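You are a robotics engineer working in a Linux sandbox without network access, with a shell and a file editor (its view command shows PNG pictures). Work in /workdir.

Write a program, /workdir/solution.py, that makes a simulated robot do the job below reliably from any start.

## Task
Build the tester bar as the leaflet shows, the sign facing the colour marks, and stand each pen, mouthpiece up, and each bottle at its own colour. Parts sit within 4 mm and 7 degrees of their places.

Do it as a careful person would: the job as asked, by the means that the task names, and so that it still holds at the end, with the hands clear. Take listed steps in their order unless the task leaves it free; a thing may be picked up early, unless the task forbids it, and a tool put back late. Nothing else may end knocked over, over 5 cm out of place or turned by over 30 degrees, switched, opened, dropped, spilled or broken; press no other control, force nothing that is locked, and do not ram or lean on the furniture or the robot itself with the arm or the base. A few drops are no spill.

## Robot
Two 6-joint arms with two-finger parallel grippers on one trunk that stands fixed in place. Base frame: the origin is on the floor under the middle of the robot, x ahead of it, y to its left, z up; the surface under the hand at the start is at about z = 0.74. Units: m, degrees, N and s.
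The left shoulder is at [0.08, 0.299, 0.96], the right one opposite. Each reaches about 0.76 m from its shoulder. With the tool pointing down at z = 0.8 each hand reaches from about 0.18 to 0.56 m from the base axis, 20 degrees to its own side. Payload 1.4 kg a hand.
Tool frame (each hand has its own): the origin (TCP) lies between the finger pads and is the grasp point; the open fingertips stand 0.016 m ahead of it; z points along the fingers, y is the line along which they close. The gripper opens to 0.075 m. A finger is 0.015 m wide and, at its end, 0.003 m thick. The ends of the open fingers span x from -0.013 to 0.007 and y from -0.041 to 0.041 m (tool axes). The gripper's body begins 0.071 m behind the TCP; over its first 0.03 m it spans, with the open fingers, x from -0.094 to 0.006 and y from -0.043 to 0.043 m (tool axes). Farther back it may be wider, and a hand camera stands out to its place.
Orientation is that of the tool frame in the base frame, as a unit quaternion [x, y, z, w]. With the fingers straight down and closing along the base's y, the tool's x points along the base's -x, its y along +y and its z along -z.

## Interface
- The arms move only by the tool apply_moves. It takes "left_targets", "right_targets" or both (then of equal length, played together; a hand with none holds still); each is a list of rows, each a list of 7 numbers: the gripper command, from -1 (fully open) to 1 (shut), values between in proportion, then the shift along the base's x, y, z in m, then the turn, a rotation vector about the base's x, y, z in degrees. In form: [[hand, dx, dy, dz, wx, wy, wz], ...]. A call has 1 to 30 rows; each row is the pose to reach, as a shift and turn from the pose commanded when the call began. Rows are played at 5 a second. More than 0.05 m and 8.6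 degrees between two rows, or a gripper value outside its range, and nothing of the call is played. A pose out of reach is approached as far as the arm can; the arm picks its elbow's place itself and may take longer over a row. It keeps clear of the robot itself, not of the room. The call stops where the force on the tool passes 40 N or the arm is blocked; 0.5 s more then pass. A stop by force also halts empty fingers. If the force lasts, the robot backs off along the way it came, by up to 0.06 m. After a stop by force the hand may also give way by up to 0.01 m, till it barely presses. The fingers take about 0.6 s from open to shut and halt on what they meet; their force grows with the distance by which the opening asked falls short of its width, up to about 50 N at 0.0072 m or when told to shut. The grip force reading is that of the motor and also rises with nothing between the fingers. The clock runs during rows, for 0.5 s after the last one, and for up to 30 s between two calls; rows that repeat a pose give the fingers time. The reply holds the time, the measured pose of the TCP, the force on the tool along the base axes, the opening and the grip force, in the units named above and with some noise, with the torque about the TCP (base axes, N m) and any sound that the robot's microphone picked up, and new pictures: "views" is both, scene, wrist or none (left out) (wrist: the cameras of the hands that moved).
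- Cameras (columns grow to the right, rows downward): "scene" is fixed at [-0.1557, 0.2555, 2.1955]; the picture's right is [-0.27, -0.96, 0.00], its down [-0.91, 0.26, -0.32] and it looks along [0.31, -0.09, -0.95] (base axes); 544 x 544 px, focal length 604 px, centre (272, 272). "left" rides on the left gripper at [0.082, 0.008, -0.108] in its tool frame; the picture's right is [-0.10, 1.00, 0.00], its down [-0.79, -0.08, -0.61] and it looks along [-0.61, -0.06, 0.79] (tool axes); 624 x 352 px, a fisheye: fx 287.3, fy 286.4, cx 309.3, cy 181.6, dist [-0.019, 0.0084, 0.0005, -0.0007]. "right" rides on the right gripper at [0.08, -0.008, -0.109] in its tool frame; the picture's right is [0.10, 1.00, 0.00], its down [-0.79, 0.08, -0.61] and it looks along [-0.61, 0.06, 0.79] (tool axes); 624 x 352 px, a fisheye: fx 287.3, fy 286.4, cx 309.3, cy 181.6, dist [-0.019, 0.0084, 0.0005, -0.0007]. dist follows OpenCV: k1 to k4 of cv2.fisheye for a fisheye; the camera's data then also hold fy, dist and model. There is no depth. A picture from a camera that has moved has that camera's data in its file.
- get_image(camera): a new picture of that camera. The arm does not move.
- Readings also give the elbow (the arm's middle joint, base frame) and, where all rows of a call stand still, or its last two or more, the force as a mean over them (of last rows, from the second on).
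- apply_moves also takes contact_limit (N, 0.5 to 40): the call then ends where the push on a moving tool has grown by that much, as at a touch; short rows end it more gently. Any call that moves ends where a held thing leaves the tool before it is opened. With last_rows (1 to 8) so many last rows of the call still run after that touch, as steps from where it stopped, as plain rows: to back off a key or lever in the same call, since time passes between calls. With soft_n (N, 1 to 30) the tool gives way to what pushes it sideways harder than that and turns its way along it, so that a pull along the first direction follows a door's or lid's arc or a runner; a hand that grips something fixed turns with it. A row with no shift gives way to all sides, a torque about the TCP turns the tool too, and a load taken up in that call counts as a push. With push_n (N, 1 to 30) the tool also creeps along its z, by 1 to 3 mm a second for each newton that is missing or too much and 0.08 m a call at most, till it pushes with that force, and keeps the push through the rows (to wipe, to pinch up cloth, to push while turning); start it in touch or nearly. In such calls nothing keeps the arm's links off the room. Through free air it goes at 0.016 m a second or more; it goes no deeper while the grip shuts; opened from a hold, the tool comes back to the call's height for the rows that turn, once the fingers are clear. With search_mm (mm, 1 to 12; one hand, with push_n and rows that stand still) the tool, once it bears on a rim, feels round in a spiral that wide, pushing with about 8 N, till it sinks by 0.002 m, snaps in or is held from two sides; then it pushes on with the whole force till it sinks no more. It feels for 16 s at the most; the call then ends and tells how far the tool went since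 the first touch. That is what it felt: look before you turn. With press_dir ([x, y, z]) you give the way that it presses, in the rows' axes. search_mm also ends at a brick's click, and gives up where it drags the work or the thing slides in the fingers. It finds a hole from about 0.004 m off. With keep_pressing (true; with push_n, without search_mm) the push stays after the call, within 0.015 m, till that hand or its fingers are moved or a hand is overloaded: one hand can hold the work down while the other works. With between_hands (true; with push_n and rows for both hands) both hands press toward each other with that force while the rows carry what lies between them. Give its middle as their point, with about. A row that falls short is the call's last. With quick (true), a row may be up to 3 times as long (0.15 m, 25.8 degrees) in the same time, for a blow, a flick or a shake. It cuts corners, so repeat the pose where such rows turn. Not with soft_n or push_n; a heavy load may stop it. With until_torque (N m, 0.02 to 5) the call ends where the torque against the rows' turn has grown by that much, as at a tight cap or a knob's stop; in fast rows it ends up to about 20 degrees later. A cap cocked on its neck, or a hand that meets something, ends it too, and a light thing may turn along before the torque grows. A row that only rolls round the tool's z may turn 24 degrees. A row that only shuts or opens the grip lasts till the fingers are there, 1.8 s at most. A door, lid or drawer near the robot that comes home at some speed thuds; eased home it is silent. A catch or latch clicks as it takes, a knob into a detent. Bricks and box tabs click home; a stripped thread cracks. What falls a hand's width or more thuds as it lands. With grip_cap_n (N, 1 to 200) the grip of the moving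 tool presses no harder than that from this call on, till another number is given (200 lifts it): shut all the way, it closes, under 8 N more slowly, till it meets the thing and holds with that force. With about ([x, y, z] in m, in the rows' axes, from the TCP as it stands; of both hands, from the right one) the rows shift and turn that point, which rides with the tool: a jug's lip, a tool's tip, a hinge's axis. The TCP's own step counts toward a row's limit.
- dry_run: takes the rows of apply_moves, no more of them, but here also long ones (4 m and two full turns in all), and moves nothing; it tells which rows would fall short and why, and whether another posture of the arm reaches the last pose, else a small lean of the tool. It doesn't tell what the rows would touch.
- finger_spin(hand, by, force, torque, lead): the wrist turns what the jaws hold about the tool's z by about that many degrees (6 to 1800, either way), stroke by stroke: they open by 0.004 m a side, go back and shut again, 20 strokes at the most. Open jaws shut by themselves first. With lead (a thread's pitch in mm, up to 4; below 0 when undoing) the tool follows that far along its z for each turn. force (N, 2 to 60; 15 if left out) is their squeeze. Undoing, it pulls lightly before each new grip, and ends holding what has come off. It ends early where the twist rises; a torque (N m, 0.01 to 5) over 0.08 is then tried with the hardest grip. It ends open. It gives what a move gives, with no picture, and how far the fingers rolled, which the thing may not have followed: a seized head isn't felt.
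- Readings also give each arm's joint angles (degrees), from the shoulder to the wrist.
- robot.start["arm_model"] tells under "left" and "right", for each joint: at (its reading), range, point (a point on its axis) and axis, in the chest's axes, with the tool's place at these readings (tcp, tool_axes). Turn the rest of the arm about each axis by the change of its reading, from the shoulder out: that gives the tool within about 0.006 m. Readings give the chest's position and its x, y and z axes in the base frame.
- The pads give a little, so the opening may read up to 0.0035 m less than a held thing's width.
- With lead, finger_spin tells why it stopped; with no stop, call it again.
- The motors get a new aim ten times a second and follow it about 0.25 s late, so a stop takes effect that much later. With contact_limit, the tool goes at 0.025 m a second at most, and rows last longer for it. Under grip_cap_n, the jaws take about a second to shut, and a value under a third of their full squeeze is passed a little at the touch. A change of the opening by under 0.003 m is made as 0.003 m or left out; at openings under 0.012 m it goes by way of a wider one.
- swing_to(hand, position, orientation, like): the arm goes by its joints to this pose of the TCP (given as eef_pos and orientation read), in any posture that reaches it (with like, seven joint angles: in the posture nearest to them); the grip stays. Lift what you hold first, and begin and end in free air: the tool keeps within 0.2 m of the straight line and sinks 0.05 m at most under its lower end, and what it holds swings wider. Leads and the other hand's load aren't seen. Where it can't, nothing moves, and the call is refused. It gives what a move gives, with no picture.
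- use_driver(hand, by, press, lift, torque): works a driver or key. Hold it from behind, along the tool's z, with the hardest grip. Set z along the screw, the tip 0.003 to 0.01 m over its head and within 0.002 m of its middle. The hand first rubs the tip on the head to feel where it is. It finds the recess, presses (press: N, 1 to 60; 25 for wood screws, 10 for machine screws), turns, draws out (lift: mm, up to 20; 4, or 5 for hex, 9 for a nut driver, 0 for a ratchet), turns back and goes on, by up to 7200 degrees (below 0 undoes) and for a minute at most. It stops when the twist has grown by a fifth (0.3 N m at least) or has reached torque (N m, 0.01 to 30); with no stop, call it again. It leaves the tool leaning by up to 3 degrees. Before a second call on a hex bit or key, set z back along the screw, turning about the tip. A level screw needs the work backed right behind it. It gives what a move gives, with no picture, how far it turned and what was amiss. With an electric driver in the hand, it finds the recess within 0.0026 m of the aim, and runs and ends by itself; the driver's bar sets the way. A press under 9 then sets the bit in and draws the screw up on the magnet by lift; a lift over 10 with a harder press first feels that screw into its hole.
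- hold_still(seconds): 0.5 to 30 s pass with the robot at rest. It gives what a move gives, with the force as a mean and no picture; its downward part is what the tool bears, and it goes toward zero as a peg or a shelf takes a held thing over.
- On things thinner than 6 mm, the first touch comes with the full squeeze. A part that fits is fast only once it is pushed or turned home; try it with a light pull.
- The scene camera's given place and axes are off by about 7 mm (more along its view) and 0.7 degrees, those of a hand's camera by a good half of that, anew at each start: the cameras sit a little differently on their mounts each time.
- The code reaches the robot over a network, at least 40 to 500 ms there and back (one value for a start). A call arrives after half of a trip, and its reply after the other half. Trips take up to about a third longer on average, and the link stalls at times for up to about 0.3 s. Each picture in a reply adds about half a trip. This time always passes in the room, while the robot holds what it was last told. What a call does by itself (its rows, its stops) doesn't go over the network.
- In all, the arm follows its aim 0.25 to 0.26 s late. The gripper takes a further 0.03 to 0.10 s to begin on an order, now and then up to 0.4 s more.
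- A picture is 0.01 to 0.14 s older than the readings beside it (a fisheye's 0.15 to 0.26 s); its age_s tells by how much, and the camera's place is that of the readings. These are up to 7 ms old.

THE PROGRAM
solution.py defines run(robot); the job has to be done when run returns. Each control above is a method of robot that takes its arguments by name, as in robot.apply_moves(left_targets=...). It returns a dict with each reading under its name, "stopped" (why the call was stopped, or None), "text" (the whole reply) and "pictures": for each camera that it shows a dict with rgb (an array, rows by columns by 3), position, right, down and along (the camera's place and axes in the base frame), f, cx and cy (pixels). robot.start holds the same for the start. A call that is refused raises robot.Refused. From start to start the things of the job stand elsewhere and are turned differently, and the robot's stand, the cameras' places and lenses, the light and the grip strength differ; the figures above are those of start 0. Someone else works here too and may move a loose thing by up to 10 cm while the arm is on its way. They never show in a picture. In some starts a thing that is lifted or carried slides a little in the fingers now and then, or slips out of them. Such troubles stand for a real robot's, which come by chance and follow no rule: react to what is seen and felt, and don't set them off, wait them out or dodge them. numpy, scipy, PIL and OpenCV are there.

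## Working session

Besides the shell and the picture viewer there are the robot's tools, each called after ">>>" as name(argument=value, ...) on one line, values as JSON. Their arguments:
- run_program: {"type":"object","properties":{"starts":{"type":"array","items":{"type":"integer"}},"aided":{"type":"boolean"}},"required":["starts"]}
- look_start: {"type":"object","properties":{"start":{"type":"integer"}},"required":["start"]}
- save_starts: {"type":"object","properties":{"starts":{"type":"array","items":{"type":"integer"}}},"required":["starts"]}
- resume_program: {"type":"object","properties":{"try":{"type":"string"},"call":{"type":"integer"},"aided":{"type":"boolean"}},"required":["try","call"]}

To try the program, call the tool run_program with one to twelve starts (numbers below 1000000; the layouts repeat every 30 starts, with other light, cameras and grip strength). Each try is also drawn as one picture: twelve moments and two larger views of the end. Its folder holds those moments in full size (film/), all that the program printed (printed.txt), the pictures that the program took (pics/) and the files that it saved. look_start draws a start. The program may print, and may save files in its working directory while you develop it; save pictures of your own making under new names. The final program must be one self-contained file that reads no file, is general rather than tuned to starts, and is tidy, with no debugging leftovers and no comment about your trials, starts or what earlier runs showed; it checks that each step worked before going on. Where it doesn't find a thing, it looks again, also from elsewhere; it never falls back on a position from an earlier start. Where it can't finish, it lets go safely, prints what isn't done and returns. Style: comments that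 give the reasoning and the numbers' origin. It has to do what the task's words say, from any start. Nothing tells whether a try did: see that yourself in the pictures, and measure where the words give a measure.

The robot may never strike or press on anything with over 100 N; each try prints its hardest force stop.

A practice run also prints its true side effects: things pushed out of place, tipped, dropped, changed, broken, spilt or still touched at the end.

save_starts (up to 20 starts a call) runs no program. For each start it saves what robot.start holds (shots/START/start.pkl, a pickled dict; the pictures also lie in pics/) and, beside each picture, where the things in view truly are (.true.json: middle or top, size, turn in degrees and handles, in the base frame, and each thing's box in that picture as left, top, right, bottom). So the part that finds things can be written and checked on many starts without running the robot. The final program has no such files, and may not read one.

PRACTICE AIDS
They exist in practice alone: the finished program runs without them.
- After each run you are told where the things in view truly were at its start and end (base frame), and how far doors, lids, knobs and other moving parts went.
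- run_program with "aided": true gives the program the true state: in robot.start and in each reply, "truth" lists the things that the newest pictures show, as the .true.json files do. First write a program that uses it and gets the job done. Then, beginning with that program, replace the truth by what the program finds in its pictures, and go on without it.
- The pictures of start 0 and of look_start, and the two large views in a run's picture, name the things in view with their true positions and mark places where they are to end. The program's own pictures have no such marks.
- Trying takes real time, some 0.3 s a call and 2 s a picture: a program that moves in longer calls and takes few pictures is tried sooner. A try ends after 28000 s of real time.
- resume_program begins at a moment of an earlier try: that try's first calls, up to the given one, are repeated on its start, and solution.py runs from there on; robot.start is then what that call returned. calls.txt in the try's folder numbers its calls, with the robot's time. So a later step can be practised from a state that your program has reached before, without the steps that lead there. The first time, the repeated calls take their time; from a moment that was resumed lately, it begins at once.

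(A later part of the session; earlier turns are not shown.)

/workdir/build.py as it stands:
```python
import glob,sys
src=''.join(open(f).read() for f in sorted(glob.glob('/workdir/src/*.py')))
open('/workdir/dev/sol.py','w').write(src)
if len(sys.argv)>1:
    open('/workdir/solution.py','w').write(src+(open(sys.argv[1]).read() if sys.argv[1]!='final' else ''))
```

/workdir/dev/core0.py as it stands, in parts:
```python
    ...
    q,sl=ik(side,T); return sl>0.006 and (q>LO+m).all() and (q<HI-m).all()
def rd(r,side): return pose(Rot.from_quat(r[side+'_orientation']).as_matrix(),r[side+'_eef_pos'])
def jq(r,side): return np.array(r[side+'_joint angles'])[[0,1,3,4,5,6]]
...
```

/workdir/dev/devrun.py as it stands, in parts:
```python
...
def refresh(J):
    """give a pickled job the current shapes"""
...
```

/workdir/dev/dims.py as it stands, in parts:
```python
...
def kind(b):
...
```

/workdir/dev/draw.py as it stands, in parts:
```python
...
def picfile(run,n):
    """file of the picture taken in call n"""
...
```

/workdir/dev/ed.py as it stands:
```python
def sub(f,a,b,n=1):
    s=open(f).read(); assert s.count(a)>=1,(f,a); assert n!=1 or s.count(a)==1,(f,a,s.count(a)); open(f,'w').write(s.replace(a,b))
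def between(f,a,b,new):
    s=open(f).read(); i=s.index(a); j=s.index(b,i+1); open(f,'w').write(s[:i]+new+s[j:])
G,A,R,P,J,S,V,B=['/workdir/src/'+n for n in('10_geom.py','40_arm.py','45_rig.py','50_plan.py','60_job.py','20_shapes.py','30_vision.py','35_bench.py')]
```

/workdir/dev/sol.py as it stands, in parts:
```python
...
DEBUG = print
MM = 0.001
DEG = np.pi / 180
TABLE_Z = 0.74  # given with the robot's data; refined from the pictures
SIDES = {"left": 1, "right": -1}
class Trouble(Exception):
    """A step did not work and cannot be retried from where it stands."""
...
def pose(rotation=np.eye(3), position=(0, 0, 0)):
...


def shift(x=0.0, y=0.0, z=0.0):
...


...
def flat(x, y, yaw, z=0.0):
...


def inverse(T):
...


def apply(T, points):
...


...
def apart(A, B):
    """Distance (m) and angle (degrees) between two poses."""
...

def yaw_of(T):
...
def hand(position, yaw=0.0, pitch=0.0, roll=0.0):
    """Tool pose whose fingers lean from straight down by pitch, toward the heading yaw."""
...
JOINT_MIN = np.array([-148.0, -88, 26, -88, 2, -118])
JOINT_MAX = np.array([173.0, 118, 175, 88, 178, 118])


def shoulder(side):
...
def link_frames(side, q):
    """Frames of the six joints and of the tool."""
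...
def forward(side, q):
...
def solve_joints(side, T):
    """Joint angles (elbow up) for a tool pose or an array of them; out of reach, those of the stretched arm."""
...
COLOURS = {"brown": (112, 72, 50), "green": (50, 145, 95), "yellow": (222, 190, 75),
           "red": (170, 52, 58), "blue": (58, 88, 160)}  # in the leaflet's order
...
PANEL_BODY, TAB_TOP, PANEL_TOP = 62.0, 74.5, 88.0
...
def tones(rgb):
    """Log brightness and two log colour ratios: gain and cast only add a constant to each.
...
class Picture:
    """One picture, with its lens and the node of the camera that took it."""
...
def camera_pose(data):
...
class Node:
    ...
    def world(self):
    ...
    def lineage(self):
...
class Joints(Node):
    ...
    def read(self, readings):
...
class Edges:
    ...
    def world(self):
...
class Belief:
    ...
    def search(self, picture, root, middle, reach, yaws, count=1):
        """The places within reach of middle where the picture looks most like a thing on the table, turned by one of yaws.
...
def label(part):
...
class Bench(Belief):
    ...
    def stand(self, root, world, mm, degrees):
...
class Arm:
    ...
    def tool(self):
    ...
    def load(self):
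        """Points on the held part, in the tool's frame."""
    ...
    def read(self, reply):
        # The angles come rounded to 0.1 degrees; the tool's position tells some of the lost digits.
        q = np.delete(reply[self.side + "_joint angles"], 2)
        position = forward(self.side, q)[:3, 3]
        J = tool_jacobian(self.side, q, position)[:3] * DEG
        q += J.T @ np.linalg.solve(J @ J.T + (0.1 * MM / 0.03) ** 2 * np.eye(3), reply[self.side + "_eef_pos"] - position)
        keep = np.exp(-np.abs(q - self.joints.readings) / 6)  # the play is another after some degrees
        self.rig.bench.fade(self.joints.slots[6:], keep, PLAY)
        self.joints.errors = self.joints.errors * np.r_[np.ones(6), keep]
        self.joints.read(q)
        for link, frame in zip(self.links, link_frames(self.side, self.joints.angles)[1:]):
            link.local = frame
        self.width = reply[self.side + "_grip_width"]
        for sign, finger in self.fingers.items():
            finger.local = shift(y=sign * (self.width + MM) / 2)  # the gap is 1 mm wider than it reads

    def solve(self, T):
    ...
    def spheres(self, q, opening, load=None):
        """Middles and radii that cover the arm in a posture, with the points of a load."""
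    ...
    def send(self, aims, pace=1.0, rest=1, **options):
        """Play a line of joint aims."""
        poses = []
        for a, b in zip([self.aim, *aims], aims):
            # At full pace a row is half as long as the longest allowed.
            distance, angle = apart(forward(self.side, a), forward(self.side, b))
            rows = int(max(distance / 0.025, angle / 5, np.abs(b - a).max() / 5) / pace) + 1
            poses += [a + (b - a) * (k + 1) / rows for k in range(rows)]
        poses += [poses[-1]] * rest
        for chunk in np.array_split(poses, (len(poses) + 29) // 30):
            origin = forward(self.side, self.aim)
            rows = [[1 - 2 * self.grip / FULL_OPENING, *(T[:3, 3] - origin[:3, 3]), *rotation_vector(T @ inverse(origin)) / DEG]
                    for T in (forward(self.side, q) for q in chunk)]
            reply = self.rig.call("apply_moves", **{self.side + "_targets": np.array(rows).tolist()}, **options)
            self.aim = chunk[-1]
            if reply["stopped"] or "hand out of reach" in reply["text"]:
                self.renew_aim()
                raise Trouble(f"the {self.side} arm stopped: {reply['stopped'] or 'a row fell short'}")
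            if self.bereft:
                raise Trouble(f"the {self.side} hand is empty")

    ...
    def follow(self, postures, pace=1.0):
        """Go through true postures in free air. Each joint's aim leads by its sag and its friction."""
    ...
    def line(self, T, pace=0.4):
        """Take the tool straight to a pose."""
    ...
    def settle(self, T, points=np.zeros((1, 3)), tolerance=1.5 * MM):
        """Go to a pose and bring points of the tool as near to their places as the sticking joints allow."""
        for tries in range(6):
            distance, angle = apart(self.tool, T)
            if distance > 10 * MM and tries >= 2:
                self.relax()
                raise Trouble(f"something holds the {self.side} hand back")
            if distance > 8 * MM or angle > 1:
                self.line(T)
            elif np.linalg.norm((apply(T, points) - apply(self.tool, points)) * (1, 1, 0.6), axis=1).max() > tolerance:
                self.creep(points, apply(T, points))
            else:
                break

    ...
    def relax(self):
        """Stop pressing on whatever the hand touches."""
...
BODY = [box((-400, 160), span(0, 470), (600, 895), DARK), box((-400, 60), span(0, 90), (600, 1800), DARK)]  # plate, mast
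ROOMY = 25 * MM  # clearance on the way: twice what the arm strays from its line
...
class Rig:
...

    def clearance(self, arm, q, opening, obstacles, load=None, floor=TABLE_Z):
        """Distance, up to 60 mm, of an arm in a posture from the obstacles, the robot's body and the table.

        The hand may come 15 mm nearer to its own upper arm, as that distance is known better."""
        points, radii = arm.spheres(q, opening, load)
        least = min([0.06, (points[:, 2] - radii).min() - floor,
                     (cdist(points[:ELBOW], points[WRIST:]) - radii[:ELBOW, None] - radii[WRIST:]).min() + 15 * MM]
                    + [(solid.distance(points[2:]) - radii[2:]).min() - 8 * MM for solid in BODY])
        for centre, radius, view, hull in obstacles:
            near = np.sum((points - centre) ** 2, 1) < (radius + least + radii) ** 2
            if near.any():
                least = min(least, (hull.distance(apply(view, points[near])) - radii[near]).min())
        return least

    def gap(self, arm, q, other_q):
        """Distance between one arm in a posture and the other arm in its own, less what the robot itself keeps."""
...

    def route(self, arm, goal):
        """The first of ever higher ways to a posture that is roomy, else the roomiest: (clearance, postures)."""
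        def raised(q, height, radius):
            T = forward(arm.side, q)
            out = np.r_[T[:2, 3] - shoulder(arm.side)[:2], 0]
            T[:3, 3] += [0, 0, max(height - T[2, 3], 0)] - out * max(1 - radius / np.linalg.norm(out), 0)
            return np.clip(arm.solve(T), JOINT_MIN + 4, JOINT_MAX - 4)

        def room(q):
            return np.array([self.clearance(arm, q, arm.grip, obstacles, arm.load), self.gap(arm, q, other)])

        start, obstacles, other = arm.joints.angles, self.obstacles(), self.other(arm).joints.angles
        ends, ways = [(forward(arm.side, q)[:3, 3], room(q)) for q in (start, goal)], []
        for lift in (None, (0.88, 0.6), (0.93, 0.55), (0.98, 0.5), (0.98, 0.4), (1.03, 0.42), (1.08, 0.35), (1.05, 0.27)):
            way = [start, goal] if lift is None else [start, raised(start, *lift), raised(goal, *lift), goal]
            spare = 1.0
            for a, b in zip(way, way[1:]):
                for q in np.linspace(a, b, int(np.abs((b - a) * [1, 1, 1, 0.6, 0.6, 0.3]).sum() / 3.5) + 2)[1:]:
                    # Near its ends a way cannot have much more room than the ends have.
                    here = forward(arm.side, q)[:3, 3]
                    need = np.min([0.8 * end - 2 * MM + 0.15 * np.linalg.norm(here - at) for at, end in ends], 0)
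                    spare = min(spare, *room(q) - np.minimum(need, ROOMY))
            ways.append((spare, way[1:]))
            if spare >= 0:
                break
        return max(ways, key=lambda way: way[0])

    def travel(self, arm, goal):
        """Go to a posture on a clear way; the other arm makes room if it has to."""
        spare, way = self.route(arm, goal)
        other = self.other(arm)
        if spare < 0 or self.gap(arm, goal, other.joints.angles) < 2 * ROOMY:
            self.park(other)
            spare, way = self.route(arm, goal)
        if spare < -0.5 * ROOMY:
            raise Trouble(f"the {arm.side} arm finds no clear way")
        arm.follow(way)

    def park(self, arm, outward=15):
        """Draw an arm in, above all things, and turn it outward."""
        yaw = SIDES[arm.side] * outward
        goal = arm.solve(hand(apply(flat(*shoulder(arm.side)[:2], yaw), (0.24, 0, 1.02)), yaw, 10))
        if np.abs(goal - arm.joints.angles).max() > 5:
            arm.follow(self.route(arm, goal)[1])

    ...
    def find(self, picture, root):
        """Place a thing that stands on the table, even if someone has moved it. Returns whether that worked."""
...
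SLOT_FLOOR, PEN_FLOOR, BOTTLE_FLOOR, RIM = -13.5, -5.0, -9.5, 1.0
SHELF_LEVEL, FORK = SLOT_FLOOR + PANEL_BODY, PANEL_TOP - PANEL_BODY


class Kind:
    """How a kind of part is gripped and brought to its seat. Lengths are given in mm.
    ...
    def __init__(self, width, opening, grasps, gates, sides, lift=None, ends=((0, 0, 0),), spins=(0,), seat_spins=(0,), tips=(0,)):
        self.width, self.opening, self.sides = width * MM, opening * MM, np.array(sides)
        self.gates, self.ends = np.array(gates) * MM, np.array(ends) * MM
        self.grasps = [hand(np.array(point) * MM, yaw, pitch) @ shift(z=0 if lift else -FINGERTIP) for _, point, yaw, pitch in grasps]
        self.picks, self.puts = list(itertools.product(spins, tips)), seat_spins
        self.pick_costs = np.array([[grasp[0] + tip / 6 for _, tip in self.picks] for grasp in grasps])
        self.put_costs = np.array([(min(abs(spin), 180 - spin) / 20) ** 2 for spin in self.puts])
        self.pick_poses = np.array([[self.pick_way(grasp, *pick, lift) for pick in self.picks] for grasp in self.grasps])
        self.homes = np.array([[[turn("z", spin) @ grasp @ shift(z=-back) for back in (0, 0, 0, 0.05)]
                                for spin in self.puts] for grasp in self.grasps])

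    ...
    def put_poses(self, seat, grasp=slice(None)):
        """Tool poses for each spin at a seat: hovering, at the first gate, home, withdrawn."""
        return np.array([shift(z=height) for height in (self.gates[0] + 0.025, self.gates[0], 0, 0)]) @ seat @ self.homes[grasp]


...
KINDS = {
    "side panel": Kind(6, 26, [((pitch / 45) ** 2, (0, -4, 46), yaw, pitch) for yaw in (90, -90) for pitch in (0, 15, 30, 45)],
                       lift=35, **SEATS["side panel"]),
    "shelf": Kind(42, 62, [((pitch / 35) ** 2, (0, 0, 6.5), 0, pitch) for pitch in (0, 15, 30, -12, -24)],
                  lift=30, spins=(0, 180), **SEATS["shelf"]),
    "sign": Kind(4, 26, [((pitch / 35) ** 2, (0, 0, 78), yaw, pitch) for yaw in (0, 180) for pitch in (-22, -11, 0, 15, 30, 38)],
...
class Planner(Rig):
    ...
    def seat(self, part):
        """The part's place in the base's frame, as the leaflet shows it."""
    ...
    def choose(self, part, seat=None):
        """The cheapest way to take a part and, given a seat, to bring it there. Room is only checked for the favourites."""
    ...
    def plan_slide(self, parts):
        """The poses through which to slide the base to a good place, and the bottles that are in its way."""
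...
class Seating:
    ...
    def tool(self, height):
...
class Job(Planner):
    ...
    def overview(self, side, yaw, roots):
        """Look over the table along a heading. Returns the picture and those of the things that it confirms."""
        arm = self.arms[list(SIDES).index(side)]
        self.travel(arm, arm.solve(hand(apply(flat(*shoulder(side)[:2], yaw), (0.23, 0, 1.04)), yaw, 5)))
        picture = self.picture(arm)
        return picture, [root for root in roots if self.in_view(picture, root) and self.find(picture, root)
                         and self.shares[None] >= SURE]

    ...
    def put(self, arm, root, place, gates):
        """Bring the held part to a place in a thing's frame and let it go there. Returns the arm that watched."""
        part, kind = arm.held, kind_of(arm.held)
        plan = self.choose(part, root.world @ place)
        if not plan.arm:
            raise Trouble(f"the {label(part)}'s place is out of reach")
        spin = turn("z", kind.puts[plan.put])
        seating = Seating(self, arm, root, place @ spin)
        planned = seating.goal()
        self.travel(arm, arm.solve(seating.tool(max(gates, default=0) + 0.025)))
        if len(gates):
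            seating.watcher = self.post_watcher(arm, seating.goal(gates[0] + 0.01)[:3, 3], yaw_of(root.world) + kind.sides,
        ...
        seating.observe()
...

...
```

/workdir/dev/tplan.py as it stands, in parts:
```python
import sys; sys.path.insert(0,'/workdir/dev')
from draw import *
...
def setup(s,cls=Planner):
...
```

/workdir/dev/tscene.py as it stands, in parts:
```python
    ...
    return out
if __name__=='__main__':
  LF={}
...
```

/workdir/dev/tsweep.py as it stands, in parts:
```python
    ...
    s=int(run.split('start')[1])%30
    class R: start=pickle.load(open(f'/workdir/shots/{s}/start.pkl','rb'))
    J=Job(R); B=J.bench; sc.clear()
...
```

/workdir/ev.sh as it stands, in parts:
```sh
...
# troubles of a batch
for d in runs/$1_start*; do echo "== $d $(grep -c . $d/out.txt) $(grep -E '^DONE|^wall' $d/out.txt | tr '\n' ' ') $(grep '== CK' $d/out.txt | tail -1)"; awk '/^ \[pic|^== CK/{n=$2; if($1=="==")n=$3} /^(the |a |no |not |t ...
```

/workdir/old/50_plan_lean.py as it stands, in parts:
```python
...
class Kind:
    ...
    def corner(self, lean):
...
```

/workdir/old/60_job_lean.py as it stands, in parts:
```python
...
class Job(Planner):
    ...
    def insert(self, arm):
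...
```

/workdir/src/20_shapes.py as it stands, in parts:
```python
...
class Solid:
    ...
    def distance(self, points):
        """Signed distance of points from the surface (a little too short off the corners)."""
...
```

```bash
cd /workdir; cat > /tmp/e1.py <<'E'
import sys; sys.path.insert(0,'dev')
from ed import *
between(R,'    def route(self','    def travel(self','''    def route(self, arm, goal):
        """The first of ever higher ways to a posture that is roomy, else the roomiest: (clearance, postures)."""
        def climb(q, height, radius):
            """Postures straight up and in. The last is held for a moment, as the trailing arm would cut the corner."""
            T = forward(arm.side, q)
            out = np.r_[T[:2, 3] - shoulder(arm.side)[:2], 0]
            move = [0, 0, max(height - T[2, 3], 0)] - out * max(1 - radius / np.linalg.norm(out), 0)
            poses = np.array([shift(*part * move) @ T for part in (0.25, 0.5, 0.75, 1, 1, 1)])
            return list(np.clip(arm.solve(poses), JOINT_MIN + 4, JOINT_MAX - 4))

        def room(q):
            return np.array([self.clearance(arm, q, arm.grip, obstacles, arm.load), self.gap(arm, q, other)])

        start, obstacles, other = arm.joints.angles, self.obstacles(), self.other(arm).joints.angles
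        ends, ways = [(forward(arm.side, q)[:3, 3], room(q)) for q in (start, goal)], []
        for lift in (None, (0.88, 0.6), (0.93, 0.55), (0.98, 0.5), (0.98, 0.4), (1.03, 0.42), (1.08, 0.35), (1.05, 0.27)):
            way = [start, goal] if lift is None else [start, *climb(start, *lift), *climb(goal, *lift)[::-1], goal]
            spare = 1.0
            for a, b in zip(way, way[1:]):
                for q in np.linspace(a, b, int(np.ceil(np.abs((b - a) * [1, 1, 1, 0.6, 0.6, 0.3]).sum() / 3.5)) + 1)[1:]:
                    # Near its ends a way cannot have much more room than the ends have.
                    here = forward(arm.side, q)[:3, 3]
                    need = np.min([0.8 * end - 2 * MM + 0.15 * np.linalg.norm(here - at) for at, end in ends], 0)
                    spare = min(spare, *room(q) - np.minimum(need, ROOMY))
            ways.append((spare, way[1:]))
            if spare >= 0:
                break
        return max(ways, key=lambda way: way[0])

''')
sub(R,'''            raise Trouble(f"the {arm.side} arm finds no clear way")
        arm.follow(way)
''','''            raise Trouble(f"the {arm.side} arm finds no clear way")
        arm.follow(way)
        miss = apart(arm.tool, forward(arm.side, goal))[0]
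        DEBUG(f"   way {spare / MM:.0f} miss {miss / MM:.0f}", end="")
        if miss > 0.02:  # twice what sag and friction account for
            arm.relax()
            arm.line(shift(z=0.03) @ arm.tool)
            raise Trouble(f"something holds the {arm.side} hand back")
''')
sub(A,'''        poses = []
        for a, b in zip([self.aim, *aims], aims):''','''        poses, aims = [], np.clip(aims, JOINT_MIN - STRETCH + 0.5, JOINT_MAX - 0.5)
        for a, b in zip([self.aim, *aims], aims):''')
sub(G,'''JOINT_MAX = np.array([173.0, 118, 175, 88, 178, 118])
''','''JOINT_MAX = np.array([173.0, 118, 175, 88, 178, 118])
STRETCH = np.array([0, 0, 10, 0, 0, 0])  # how far it may go beyond that
''')
sub(A,'distance > 10 * MM and tries >= 2','distance > 10 * MM and tries >= 3')
sub(A,'for tries in range(6):','for tries in range(7):')
sub(P,'for back in (0, 0, 0, 0.05)]','for back in (HOVER_BACK, 0, 0, 0.05)]')
sub(P,'(self.gates[0] + 0.025, self.gates[0], 0, 0)','(self.gates[0] + HOVER_UP, self.gates[0], 0, 0)')
sub(P,'''PANEL_TOP - PANEL_BODY

''','''PANEL_TOP - PANEL_BODY
HOVER_UP, HOVER_BACK = 0.012, 0.022  # a carried part stops this far over its first gate, and drawn back along the fingers

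''')
sub(J,'seating.tool(max(gates, default=0) + 0.025)))','seating.tool(max(gates, default=0) + HOVER_UP) @ shift(z=-HOVER_BACK)))')
sub(J,"(0.23, 0, 1.04)), yaw, 5)","(0.23, 0, 1.04)), yaw, 7)")
E
python3 /tmp/e1.py; python3 build.py; cat > dev/troute.py <<'E'
import sys; sys.path.insert(0,'/workdir/dev')
from tplan import *
import sol
sol.DEBUG=lambda *a,**k:0
def least(P,arm,way):
    obs=P.obstacles(); way=[arm.joints.angles]+list(way)
    return min(P.clearance(arm,q,arm.grip,obs,arm.load) for a,b in zip(way,way[1:]) for q in np.linspace(a,b,6))
for s in map(int,sys.argv[1:]):
    P,B=setup(s,Job); parts=P.parts; t=time.time()
    way,block=P.plan_slide(parts)
    for b in block: b.lost=True
    B.stand(B.base,way[-1],1,1); out=f'{s} {yaw_of(way[-1]):.0f} '
    def park(a): yaw=SIDES[a.side]*15; a.joints.read(a.solve(hand(apply(flat(*shoulder(a.side)[:2], yaw), (0.24, 0, 1.02)), yaw, 10)))
    for a in P.arms: park(a)
    for part in parts:
        if part in block: continue
        plan=P.choose(part,B.base.world@P.seat(part)); kind=KINDS[part.name]; arm=plan.arm
        if not arm: out+=' NOPLAN'; continue
        park(P.other(arm)); arm.grip=kind.opening
        qs=arm.solve(part.world@kind.pick_poses[plan.grasp,plan.pick]); busy=arm.solve(kind.put_poses(B.base.world@P.seat(part),plan.grasp)[plan.put])
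        s1,w=P.route(arm,qs[0]); l1=least(P,arm,w); arm.joints.read(qs[3])
        arm.held=part; arm.grip=0; part.parent=arm.joints; part.local=inverse(kind.grasps[plan.grasp])
        s2,w=P.route(arm,busy[0]); l2=least(P,arm,w); arm.joints.read(busy[3])
        out+=f" {part.name[:2]}{arm.side[0]} {min(s1,0)*1e3:.0f}/{l1*1e3:.0f},{min(s2,0)*1e3:.0f}/{l2*1e3:.0f}".replace(' 0/',' ').replace(',0/',',')
        arm.held=None; arm.grip=kind.opening; part.parent=B.base; part.local=P.seat(part)
    print(out,'%.0fs'%(time.time()-t),flush=True)
E
(OMP_NUM_THREADS=1 python3 dev/troute.py 0 1 2 3 4 5 6 7 > /tmp/l0.txt 2>&1 &); OMP_NUM_THREADS=1 python3 dev/troute.py 16 18 19 20 21 22 24 25 > /tmp/l1.txt; sleep 20; cat /tmp/l0.txt /tmp/l1.txt; python3 -c "
import sys; sys.path.insert(0,'dev')
from sol import *
for p in (5,7,10): print(solve_joints('left',hand(apply(flat(*shoulder('left')[:2], 0), (0.23, 0, 1.04)), 0, p)))
print(solve_joints('left',hand(apply(flat(*shoulder('left')[:2], 0), (0.24, 0, 1.02)), 0, 10)))"
```

```text
0 -89  sil 12,23 sil 10,23 shl 28,20 sil 27,18 pel 22,24 pel 19,24 pel 17,24 pel 19,24 pel 19,24 bol 20,25 bol 19,21 bol -4/18,19 bol -4/18,21 bol -3/18,21 36s
1 -32  sil 10,23 sil 10,23 shl 24,21 sil 24,22 per 22,24 per 19,24 per 17,24 per 19,24 per 19,24 bor 18,25 bor 27,21 bor 26,21 bor 29,21 bor 32,-2/18 24s
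2 -34  sil 12,23 sil 10,23 shl 28,20 sil 26,26 pel 22,24 pel 22,24 per 27,-2/22 per 23,-1/8 per -3/8,-1/20 bor 21,25 bor 32,21 bor 29,20 bor 21,-4/12 bol 33,21 25s
3 -39  sil 12,23 sil 10,23 shl 28,21 sil 29,18 per 19,24 per 17,24 per 17,24 per 19,-10/15 per 19,24 bor 18,25 bor 21,21 bor 20,21 bor 22,21 bor 28,-6/16 23s
4 -37  sil 10,23 sil 10,23 shl 28,20 sil 29,18 per 19,24 per 17,24 per 17,24 per 19,-2/17 per -5/16,24 bor 16,25 bor 17,10 bor 32,21 bor 32,21 bor 27,14 19s
5 -29  sil 10,23 sil 10,23 shl 28,21 sil 24,23 pel 19,24 per 24,24 per 20,24 per 20,-8/4 per -11/3,24 bor 20,25 bor 32,21 bor 31,21 bor 17,-3/21 bor 21,-9/6 20s
6 -101  sil 10,23 sil 10,20 shl 19,20 sil 26,18 pel 19,-4/23 pel 17,24 pel 17,24 pel 19,24 pel 19,24 bol 18,24 bol 17,-0/19 bol -1/24,21 bol 27,21 bol 31,21 31s
16 -27  sil 10,23 sil 10,23 shl 28,20 sil 27,18 pel 19,24 pel 17,24 per 26,24 pel 24,24 per 24,-2/17 bor 19,25 bor 23,21 bor 26,17 bor 19,-1/9 bol 35,21 17s
18 -40  sil 10,23 sil 10,23 shl 28,20 sil 25,19 per 19,24 per 17,24 per 17,24 per 19,-7/19 per 19,24 bor 18,24 bor 21,15 bor 31,21 bor 12,21 bor 25,-3/19 17s
19 -27  sil 12,21 sil 10,23 shl -1/6,-4/15 sil 26,18 per 19,24 per 17,24 per 17,24 per 19,-5/5 per -4/9,24 bor 18,24 bor 32,21 bor 20,14 bor 15,-7/9 20s
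20 -40  sil 10,23 sil 10,23 shl 28,20 sil 27,21 per 22,24 per -0/18,24 per 19,24 per 19,-11/10 per -9/12,24 bor 18,25 bor 31,21 bor 29,21 bor 26,-4/17 bor 18,-2/17 24s
21 -23  sil 12,23 sil 10,23 shl 28,20 sil 26,26 per 29,23 per 25,23 per 23,24 per 22,13 per -1/19,24 bor 18,25 bor 27,21 bor 29,21 bor 32,21 bor 32,21 20s
22 -36  sil 10,23 sil 10,23 shl 28,20 sil 27,21 per 19,24 per 17,24 per 17,24 per 19,-11/9 per -8/17,24 bor 18,25 bor 14,21 bor 32,21 bor 26,-3/19 bor 19,-10/8 24s
24 -23  sil 10,23 sil 10,23 shl 28,21 sil 26,22 per 22,23 per 19,24 per 19,24 per 20,20 per -1/19,24 bor 18,22 bor 25,21 bor 32,21 bor 32,21 bor 32,-2/20 22s
25 -31  sil 10,23 sil 10,23 shl 28,21 sil 25,19 per 22,24 per 19,24 per 17,24 per 19,-2/15 per -3/14,24 bor 18,25 bor 13,21 bor 29,20 bor 21,21 bor 26,13 19s
[-0.         -2.65230698 92.74516139 84.90714559 90.          0.        ]
[-0.         -4.43994735 94.26153608 83.17841127 90.          0.        ]
[-0.         -7.13798423 96.56797973 80.57000449 90.          0.        ]
[ -0.          -5.90662312 100.13094964  75.77567348  90.
   0.        ]
```

```bash
cd /workdir; cat > /tmp/t1.py <<'E'
import re
src=open('/workdir/dev/troute.py').read()
src=src.replace("    return min(P.clearance(","""    m,q=min(((P.clearance(arm,q,arm.grip,obs,arm.load),q) for a,b in zip(way,way[1:]) for q in np.linspace(a,b,6)),key=lambda r:r[0])
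    if m<.0095:
        bodies=[b for b in P.bench.bodies() if P.bench.table in b.lineage()]
        print('   ',round(m*1e3),'none %.0f'%(1e3*P.clearance(arm,q,arm.grip,[],arm.load)),[(label(b),round(1e3*c)) for b,o in zip(bodies,obs) if (c:=P.clearance(arm,q,arm.grip,[o],arm.load))<P.clearance(arm,q,arm.grip,[],arm.load)],forward(arm.side,q)[:3,3].round(2),q.round(),'ends',forward(arm.side,way[0])[:3,3].round(2),forward(arm.side,way[-1])[:3,3].round(2),len(way),forward(arm.side,way[min(5,len(way)-1)])[:3,3].round(2),[round(1e3*(s.distance(arm.spheres(q,0,arm.load)[0][2:])-arm.spheres(q,0,arm.load)[1][2:]).min()) for s in BODY])
    return min(P.clearance(""")
src=src.replace("import sol\n","import sol\nnp.set_printoptions(precision=2,suppress=True,linewidth=200)\n")
exec(src)
E
(OMP_NUM_THREADS=1 python3 /tmp/t1.py 5 2 > /tmp/l0.txt 2>&1 &); OMP_NUM_THREADS=1 python3 /tmp/t1.py 19 22; sleep 5; cat /tmp/l0.txt
```

```text
    6 none 6 [] [0.23 0.47 0.81] [-54.  24. 119.  47.  85.  27.] ends [0.45 0.12 0.82] [0.23 0.47 0.81] 14 [0.46 0.12 1.1 ] [25, 235]
    5 none 5 [] [0.27 0.19 0.94] [67. 33. 79. 29. 93.  4.] ends [ 0.51 -0.12  0.89] [0.28 0.2  0.92] 14 [ 0.51 -0.12  0.98] [58, 13]
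    9 none 9 [] [0.27 0.19 0.87] [67. 36. 90. 15. 93.  4.] ends [0.27 0.19 0.87] [ 0.49 -0.18  0.88] 2 [ 0.49 -0.18  0.88] [29, 17]
    9 none 9 [] [0.26 0.17 0.88] [67. 36. 84. 29. 93.  4.] ends [ 0.4  -0.18  0.83] [0.26 0.17 0.83] 14 [ 0.4  -0.18  0.88] [22, 17]
19 -27  sil 12,21 sil 10,23 shl -1/6,-4/15 sil 26,18 per 19,24 per 17,24 per 17,24 per 19,-5/5 per -4/9,24 bor 18,24 bor 32,21 bor 20,14 bor 15,-7/9 40s
    9 none 9 [] [0.29 0.17 0.93] [65. 32. 82. 27. 97.  8.] ends [ 0.56 -0.24  0.89] [0.31 0.2  0.92] 14 [ 0.46 -0.25  0.98] [52, 17]
    8 none 8 [] [0.28 0.16 0.88] [66. 32. 92. 16. 98.  9.] ends [ 0.36 -0.34  0.83] [0.28 0.16 0.83] 14 [ 0.36 -0.34  0.88] [26, 16]
22 -36  sil 10,23 sil 10,23 shl 28,20 sil 27,21 per 19,24 per 17,24 per 17,24 per 19,-11/9 per -8/17,24 bor 18,25 bor 14,21 bor 32,21 bor 26,-3/19 bor 19,-10/8 27s
    4 none 4 [] [0.28 0.21 0.93] [68. 33. 82. 20. 94.  4.] ends [ 0.64 -0.06  0.89] [0.28 0.23 0.92] 14 [ 0.57 -0.09  0.93] [39, 12]
    3 none 3 [] [0.27 0.2  0.89] [68. 33. 91. 12. 95.  5.] ends [0.28 0.21 0.87] [ 0.62 -0.12  0.88] 14 [0.26 0.16 0.98] [27, 11]
    6 none 6 [] [0.27 0.19 0.88] [68. 35. 87. 17. 94.  5.] ends [ 0.44 -0.21  0.83] [0.27 0.19 0.83] 14 [ 0.44 -0.21  0.88] [23, 14]
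5 -29  sil 10,23 sil 10,23 shl 28,21 sil 24,23 pel 19,24 per 24,24 per 20,24 per 20,-8/4 per -11/3,24 bor 20,25 bor 32,21 bor 31,21 bor 17,-3/21 bor 21,-9/6 37s
    8 none 8 [] [0.32 0.27 0.92] [66. 51. 58. 21. 90.  0.] ends [ 0.63 -0.1   0.89] [0.33 0.28 0.92] 14 [ 0.63 -0.1   0.89] [86, 16]
    8 none 8 [] [0.32 0.26 0.86] [66. 50. 71.  8. 90.  0.] ends [0.32 0.26 0.86] [ 0.57 -0.15  0.88] 14 [0.31 0.25 0.88] [81, 16]
2 -34  sil 12,23 sil 10,23 shl 28,20 sil 26,26 pel 22,24 pel 22,24 per 27,-2/22 per 23,-1/8 per -3/8,-1/20 bor 21,25 bor 32,21 bor 29,20 bor 21,-4/12 bol 33,21 28s
7 -48  sil 10,23 sil 10,23 shl -1/17,20 sil 29,18 per 19,24 per 17,24 per 17,24 per 19,-9/10 per -6/10,24 bor 18,25 bor 16,21 bor 13,-0/13 bor 10,-3/10 38s
```

```bash
cd /workdir; cat > /tmp/e1.py <<'E'
import sys; sys.path.insert(0,'dev')
from ed import *
sub(R,'load=None, floor=TABLE_Z):','load=None, floor=TABLE_Z, body=8 * MM):')
sub(R,'''radii[2:]).min() - 8 * MM for solid in BODY])''','''radii[2:]).min() - body for solid in BODY])''')
sub(R,'''            return np.array([self.clearance(arm, q, arm.grip, obstacles, arm.load), self.gap(arm, q, other)])
''','''            """The robot watches over its body itself, so that needs less; it is not to outweigh the things."""
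            return np.array([self.clearance(arm, q, arm.grip, obstacles, arm.load, body=-12 * MM), self.gap(arm, q, other)])
''')
sub(J,"(0.23, 0, 1.04)), yaw, 7)","(0.23, 0, 1.04)), yaw, 8)")
E
python3 /tmp/e1.py; python3 build.py; sed -i 's/return min(P.clearance(arm,q,arm.grip,obs,arm.load) for/return min(P.clearance(arm,q,arm.grip,obs,arm.load,body=-.1) for/' dev/troute.py;  (OMP_NUM_THREADS=1 python3 dev/troute.py 0 2 5 7 8 9 10 11 12 13 > /tmp/l0.txt 2>&1 &); OMP_NUM_THREADS=1 python3 dev/troute.py 15 17 19 20 22 23 26 27 28 29 > /tmp/l1.txt; sleep 20; cat /tmp/l0.txt /tmp/l1.txt
```

```text
0 -89  sil 12,23 sil 10,23 shl 28,20 sil 27,18 pel 22,24 pel 19,24 pel 17,24 pel 19,24 pel 19,24 bol 20,25 bol 32,21 bol 26,19 bol 32,21 bol 32,21 34s
2 -34  sil 12,23 sil 10,23 shl 28,20 sil 26,26 pel 22,24 pel 22,24 per 27,-2/22 per 23,-0/23 per 22,24 bor 21,25 bor 32,21 bor 32,21 bor 26,21 bol 37,21 23s
5 -29  sil 10,23 sil 10,23 shl 28,21 sil 24,23 pel 19,24 per 24,24 per 20,24 per 20,-1/24 per 20,24 bor 20,25 bor 32,21 bor 31,21 bor 28,21 bor 32,21 18s
7 -48  sil 10,23 sil 10,23 shl 28,20 sil 29,18 per 19,24 per 17,24 per 17,24 per 19,24 per 17,24 bor 18,25 bor 25,21 bor 30,22 bor 31,18 24s
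8 -35  sil 10,23 sil 10,23 shl 28,20 sil 25,19 per 22,-2/21 per 19,24 per 17,24 per 19,24 per 19,24 bor 18,25 bor 32,21 bor 25,21 bor 32,21 bor 32,21 19s
9 -37  sil 10,23 sil 10,23 shl 28,21 sil 28,19 per 19,24 per 17,24 per 17,24 per 19,24 per 19,24 bor 18,25 bor 24,21 bor 32,21 bor 29,21 bor 32,20 17s
10 -15  sil 10,23 sil 10,23 shl 28,20 sil 27,18 per 19,24 per 17,24 per 19,24 per 19,24 per 20,24 bor 18,25 bor 32,21 bor 32,21 bor 25,21 bor 32,21 28s
11 -40  sil 10,23 sil 10,23 shl 25,20 sil 26,18 per 19,24 per 17,24 per 17,24 per 19,24 per 19,24 bor 18,25 bol 37,-1/21 bor 37,21 bor 32,21 bor 32,15 21s
12 -34  sil 10,23 sil 10,23 shl 28,20 sil 22,25 per 19,24 per 17,24 per 17,24 per 19,24 per 19,24 bor 18,25 bor 28,21 bor 25,21 bor 32,21 bor 32,21 19s
15 -40  sil 10,23 sil 10,23 shl 28,20 sil 26,22 per 19,24 per 17,24 per 17,24 per 19,24 per 19,24 bor 18,25 bor 32,21 bor 32,21 bor 29,21 bor 32,20 21s
17 -38  sil 10,23 sil 10,23 shl 28,21 sil 25,23 per 19,24 per 17,24 per 17,24 per 19,24 per 19,24 bor 18,25 bor 28,21 bor 32,21 bor 28,21 bor 32,21 21s
19 -27  sil 12,23 sil 10,23 shl 27,20 sil 26,18 per 19,24 per 17,24 per 17,24 per 19,24 per 19,24 bor 18,24 bor 32,21 bor 32,21 bor 32,20 25s
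20 -40  sil 10,23 sil 10,23 shl 28,20 sil 27,21 per 22,24 per 19,24 per 19,24 per 19,24 per 19,24 bor 18,25 bor 31,21 bor 29,21 bor 32,21 bor 32,20 21s
22 -36  sil 10,23 sil 10,23 shl 28,20 sil 27,21 per 19,24 per 17,24 per 17,24 per 19,24 per 19,24 bor 18,25 bor 32,21 bor 32,21 bor 28,21 bor 32,21 21s
23 -33  sil 10,23 sil 10,23 shl 28,20 sil 28,19 per 19,24 per 17,24 per 17,24 per 19,24 per 19,24 bor 18,25 bor 32,21 bor 32,21 bor 28,21 bor 32,21 15s
26 -35  sil 10,23 sil 10,23 shl 28,20 sil 28,19 per 19,24 per 17,24 per 17,24 per 19,24 per 19,24 bor 18,25 bor 31,21 bor 32,21 bor 31,21 bor 32,21 14s
27 -35  sil 12,23 sil 10,23 shl 25,20 sil 25,26 per 22,24 per 19,24 per 17,24 per 19,24 per 19,24 bor 18,25 bor 32,20 bor 28,21 bor 32,21 bor 32,21 20s
28 -40  sil 10,23 sil 10,23 shl 28,20 sil 29,18 per 19,24 per 17,24 per 17,24 per 19,24 per 19,24 bor 18,25 bol 34,24 bor 37,21 bor 27,21 bor 32,20 26s
29 -38  sil 10,23 sil 10,23 shl 28,21 sil 29,18 per 19,24 per 17,24 per 17,24 per 19,24 per 19,24 bor 18,24 bor 32,21 bor 24,21 bor 26,21 bor 32,18 22s
```

```bash
cd /workdir; cat > /tmp/t1.py <<'E'
import sys,glob; sys.path.insert(0,'/workdir/dev')
from devrun import *
mix = np.array([[0.3, 0.3, 0.3], [1.4, -1.4, 0.0], [0.5, 0.5, -1.0]])
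known=tones(list(COLOURS.values()))
for grp in ('pens','bottles'):
    A=[]
    for run in glob.glob('/workdir/runs/019_start*'):
        if '21' in run[-2:]: continue
        f=sorted(glob.glob(run+'/ck_*.pkl'),key=lambda f:int(f.split('_')[-1][:-4]))[4]
        J=pickle.load(open(f,'rb')); d={p.colour:J.tints[p][1] for p in getattr(J.bench,grp)}
        t=np.array([d[c] for c in COLOURS]); A.append(t-t.mean(0)+known.mean(0))
    A=np.array(A); print(grp); print((np.exp(A.mean(0)@np.linalg.inv(mix).T)-15).round()); print(A.std(0).round(2)); print(np.linalg.norm(A-known,axis=2).max(0))
print(np.linalg.norm(known[:,None]-known,axis=2).round(2))
E
python3 /tmp/t1.py
```

```text
pens
[[103.  82.  62.]
 [ 65. 116.  84.]
 [189. 171.  89.]
 [138.  65.  63.]
 [ 75.  89. 119.]]
[[0.02 0.04 0.02]
 [0.05 0.11 0.02]
 [0.06 0.03 0.02]
 [0.04 0.14 0.02]
 [0.02 0.04 0.02]]
[0.3708 0.7167 0.3769 0.6597 0.5405]
bottles
[[110.  87.  67.]
 [ 70. 122.  89.]
 [171. 148.  71.]
 [140.  71.  67.]
 [ 71.  86. 122.]]
[[0.06 0.03 0.01]
 [0.06 0.04 0.01]
 [0.07 0.03 0.05]
 [0.1  0.07 0.02]
 [0.05 0.04 0.05]]
[0.3776 0.6664 0.3176 0.6888 0.5344]
[[0.   1.88 0.76 0.9  1.57]
 [1.88 0.   1.8  2.73 1.  ]
 [0.76 1.8  0.   1.39 1.78]
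 [0.9  2.73 1.39 0.   2.21]
 [1.57 1.   1.78 2.21 0.  ]]
```

```bash
cd /workdir; cat > dev/tinsp.py <<'E'
import sys,glob,re; sys.path.insert(0,'/workdir/dev')
from devrun import *
from draw import load,picfile
import sol; sol.DEBUG=lambda *a,**k:0
def replay(J,run,n,side):
    a=J.arms[side=='right']; d=load(picfile(run,n)); d0=load(run+f'/pics/000_{side}.png')
    if not hasattr(a,'mount0'):
        a.mount0=MOUNT[run,side]
    a.joints.read(a.solve(camera_pose(d)@inverse(a.mount0)))
    for link,frame in zip(a.links,link_frames(a.side,a.joints.angles)[1:]): link.local=frame
    return Picture(d,a.camera)
MOUNT={}
if __name__=='__main__':
  if sys.argv[1]!='-': exec(sys.argv[1])
  al=[]
  for run in sys.argv[2:]:
    txt=open(run+'/out.txt').read(); m=re.search(r'== CK (\d+) next inspect',txt); J=pickle.load(open(run+f'/ck_{m[1]}.pkl','rb')); refresh(J)
    s=int(run.split('start')[1])%30; st=pickle.load(open(f'/workdir/shots/{s}/start.pkl','rb'))
    for side in SIDES:
        from scipy.spatial.transform import Rotation
        MOUNT[run,side]=inverse(pose(Rotation.from_quat(st[side+'_orientation']).as_matrix(),st[side+'_eef_pos']))@camera_pose(st['pictures'][side])
    rest=txt[m.end():].split('== CK')[0]; out=''
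    for n,side in re.findall(r'\[pic (\d+) (\w+)',rest):
        p=replay(J,run,int(n),side); J.find(p,J.bench.base); out+=f' | {J.shares[None]:.2f} '+' '.join(f'{J.shares[b]:.2f}' for b in J.parts if b.name=='bottle' and b.colour in('yellow','brown') or b.name=='pen' and b.colour=='yellow')
    print(run[-2:],out,flush=True)
E
(OMP_NUM_THREADS=1 python3 dev/tinsp.py - runs/019_start{16,24,14,17,23,26,27} > /tmp/l0.txt 2>&1 &) ; OMP_NUM_THREADS=1 python3 dev/tinsp.py "COLOURS['yellow']=(245,215,90)" runs/019_start{16,24,14,17,23,26,27}; sleep 3; cat /tmp/l0.txt
```

```text
16  | 0.77 nan 0.63 0.82 | 0.52 nan nan nan | 0.75 nan 0.87 nan | 0.73 nan nan nan | 0.78 0.51 0.73 0.77 | 0.76 0.74 0.65 0.35
24  | 0.00 0.00 0.00 0.00 | 0.84 0.81 0.67 0.95 | 0.82 0.80 0.71 0.86 | 0.79 0.75 0.54 0.75 | 0.81 0.79 0.64 nan | 0.81 0.80 0.69 0.64
14  | 0.75 0.88 nan nan | 0.80 0.89 0.77 0.80
17  | 0.74 nan 0.86 nan | 0.76 0.72 0.75 0.88
23  | 0.87 nan 0.78 0.70 | 0.00 0.00 0.00 0.00
26  | 0.78 nan nan nan | 0.86 0.50 0.50 0.82
27  | 0.83 nan nan nan | 0.87 0.79 0.50 0.87 | 0.86 0.78 0.52 0.80 | 0.84 0.64 0.66 0.93
16  | 0.76 nan 0.54 0.82 | 0.54 nan nan nan | 0.74 nan 0.75 nan | 0.74 nan nan nan | 0.77 0.52 0.66 0.77 | 0.76 0.69 0.58 0.35
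24  | 0.00 0.00 0.00 0.00 | 0.83 0.77 0.62 0.95 | 0.82 0.80 0.60 0.86 | 0.79 0.73 0.55 0.75 | 0.80 0.74 0.54 nan | 0.80 0.73 0.61 0.64
14  | 0.75 0.81 nan nan | 0.78 0.85 0.62 0.79
17  | 0.73 nan 0.79 nan | 0.76 0.71 0.67 0.87
23  | 0.87 nan 0.73 0.70 | 0.00 0.00 0.00 0.00
26  | 0.78 nan nan nan | 0.86 0.38 0.44 0.84
27  | 0.83 nan nan nan | 0.87 0.77 0.43 0.90 | 0.86 0.70 0.46 0.82 | 0.84 0.64 0.59 0.93
```

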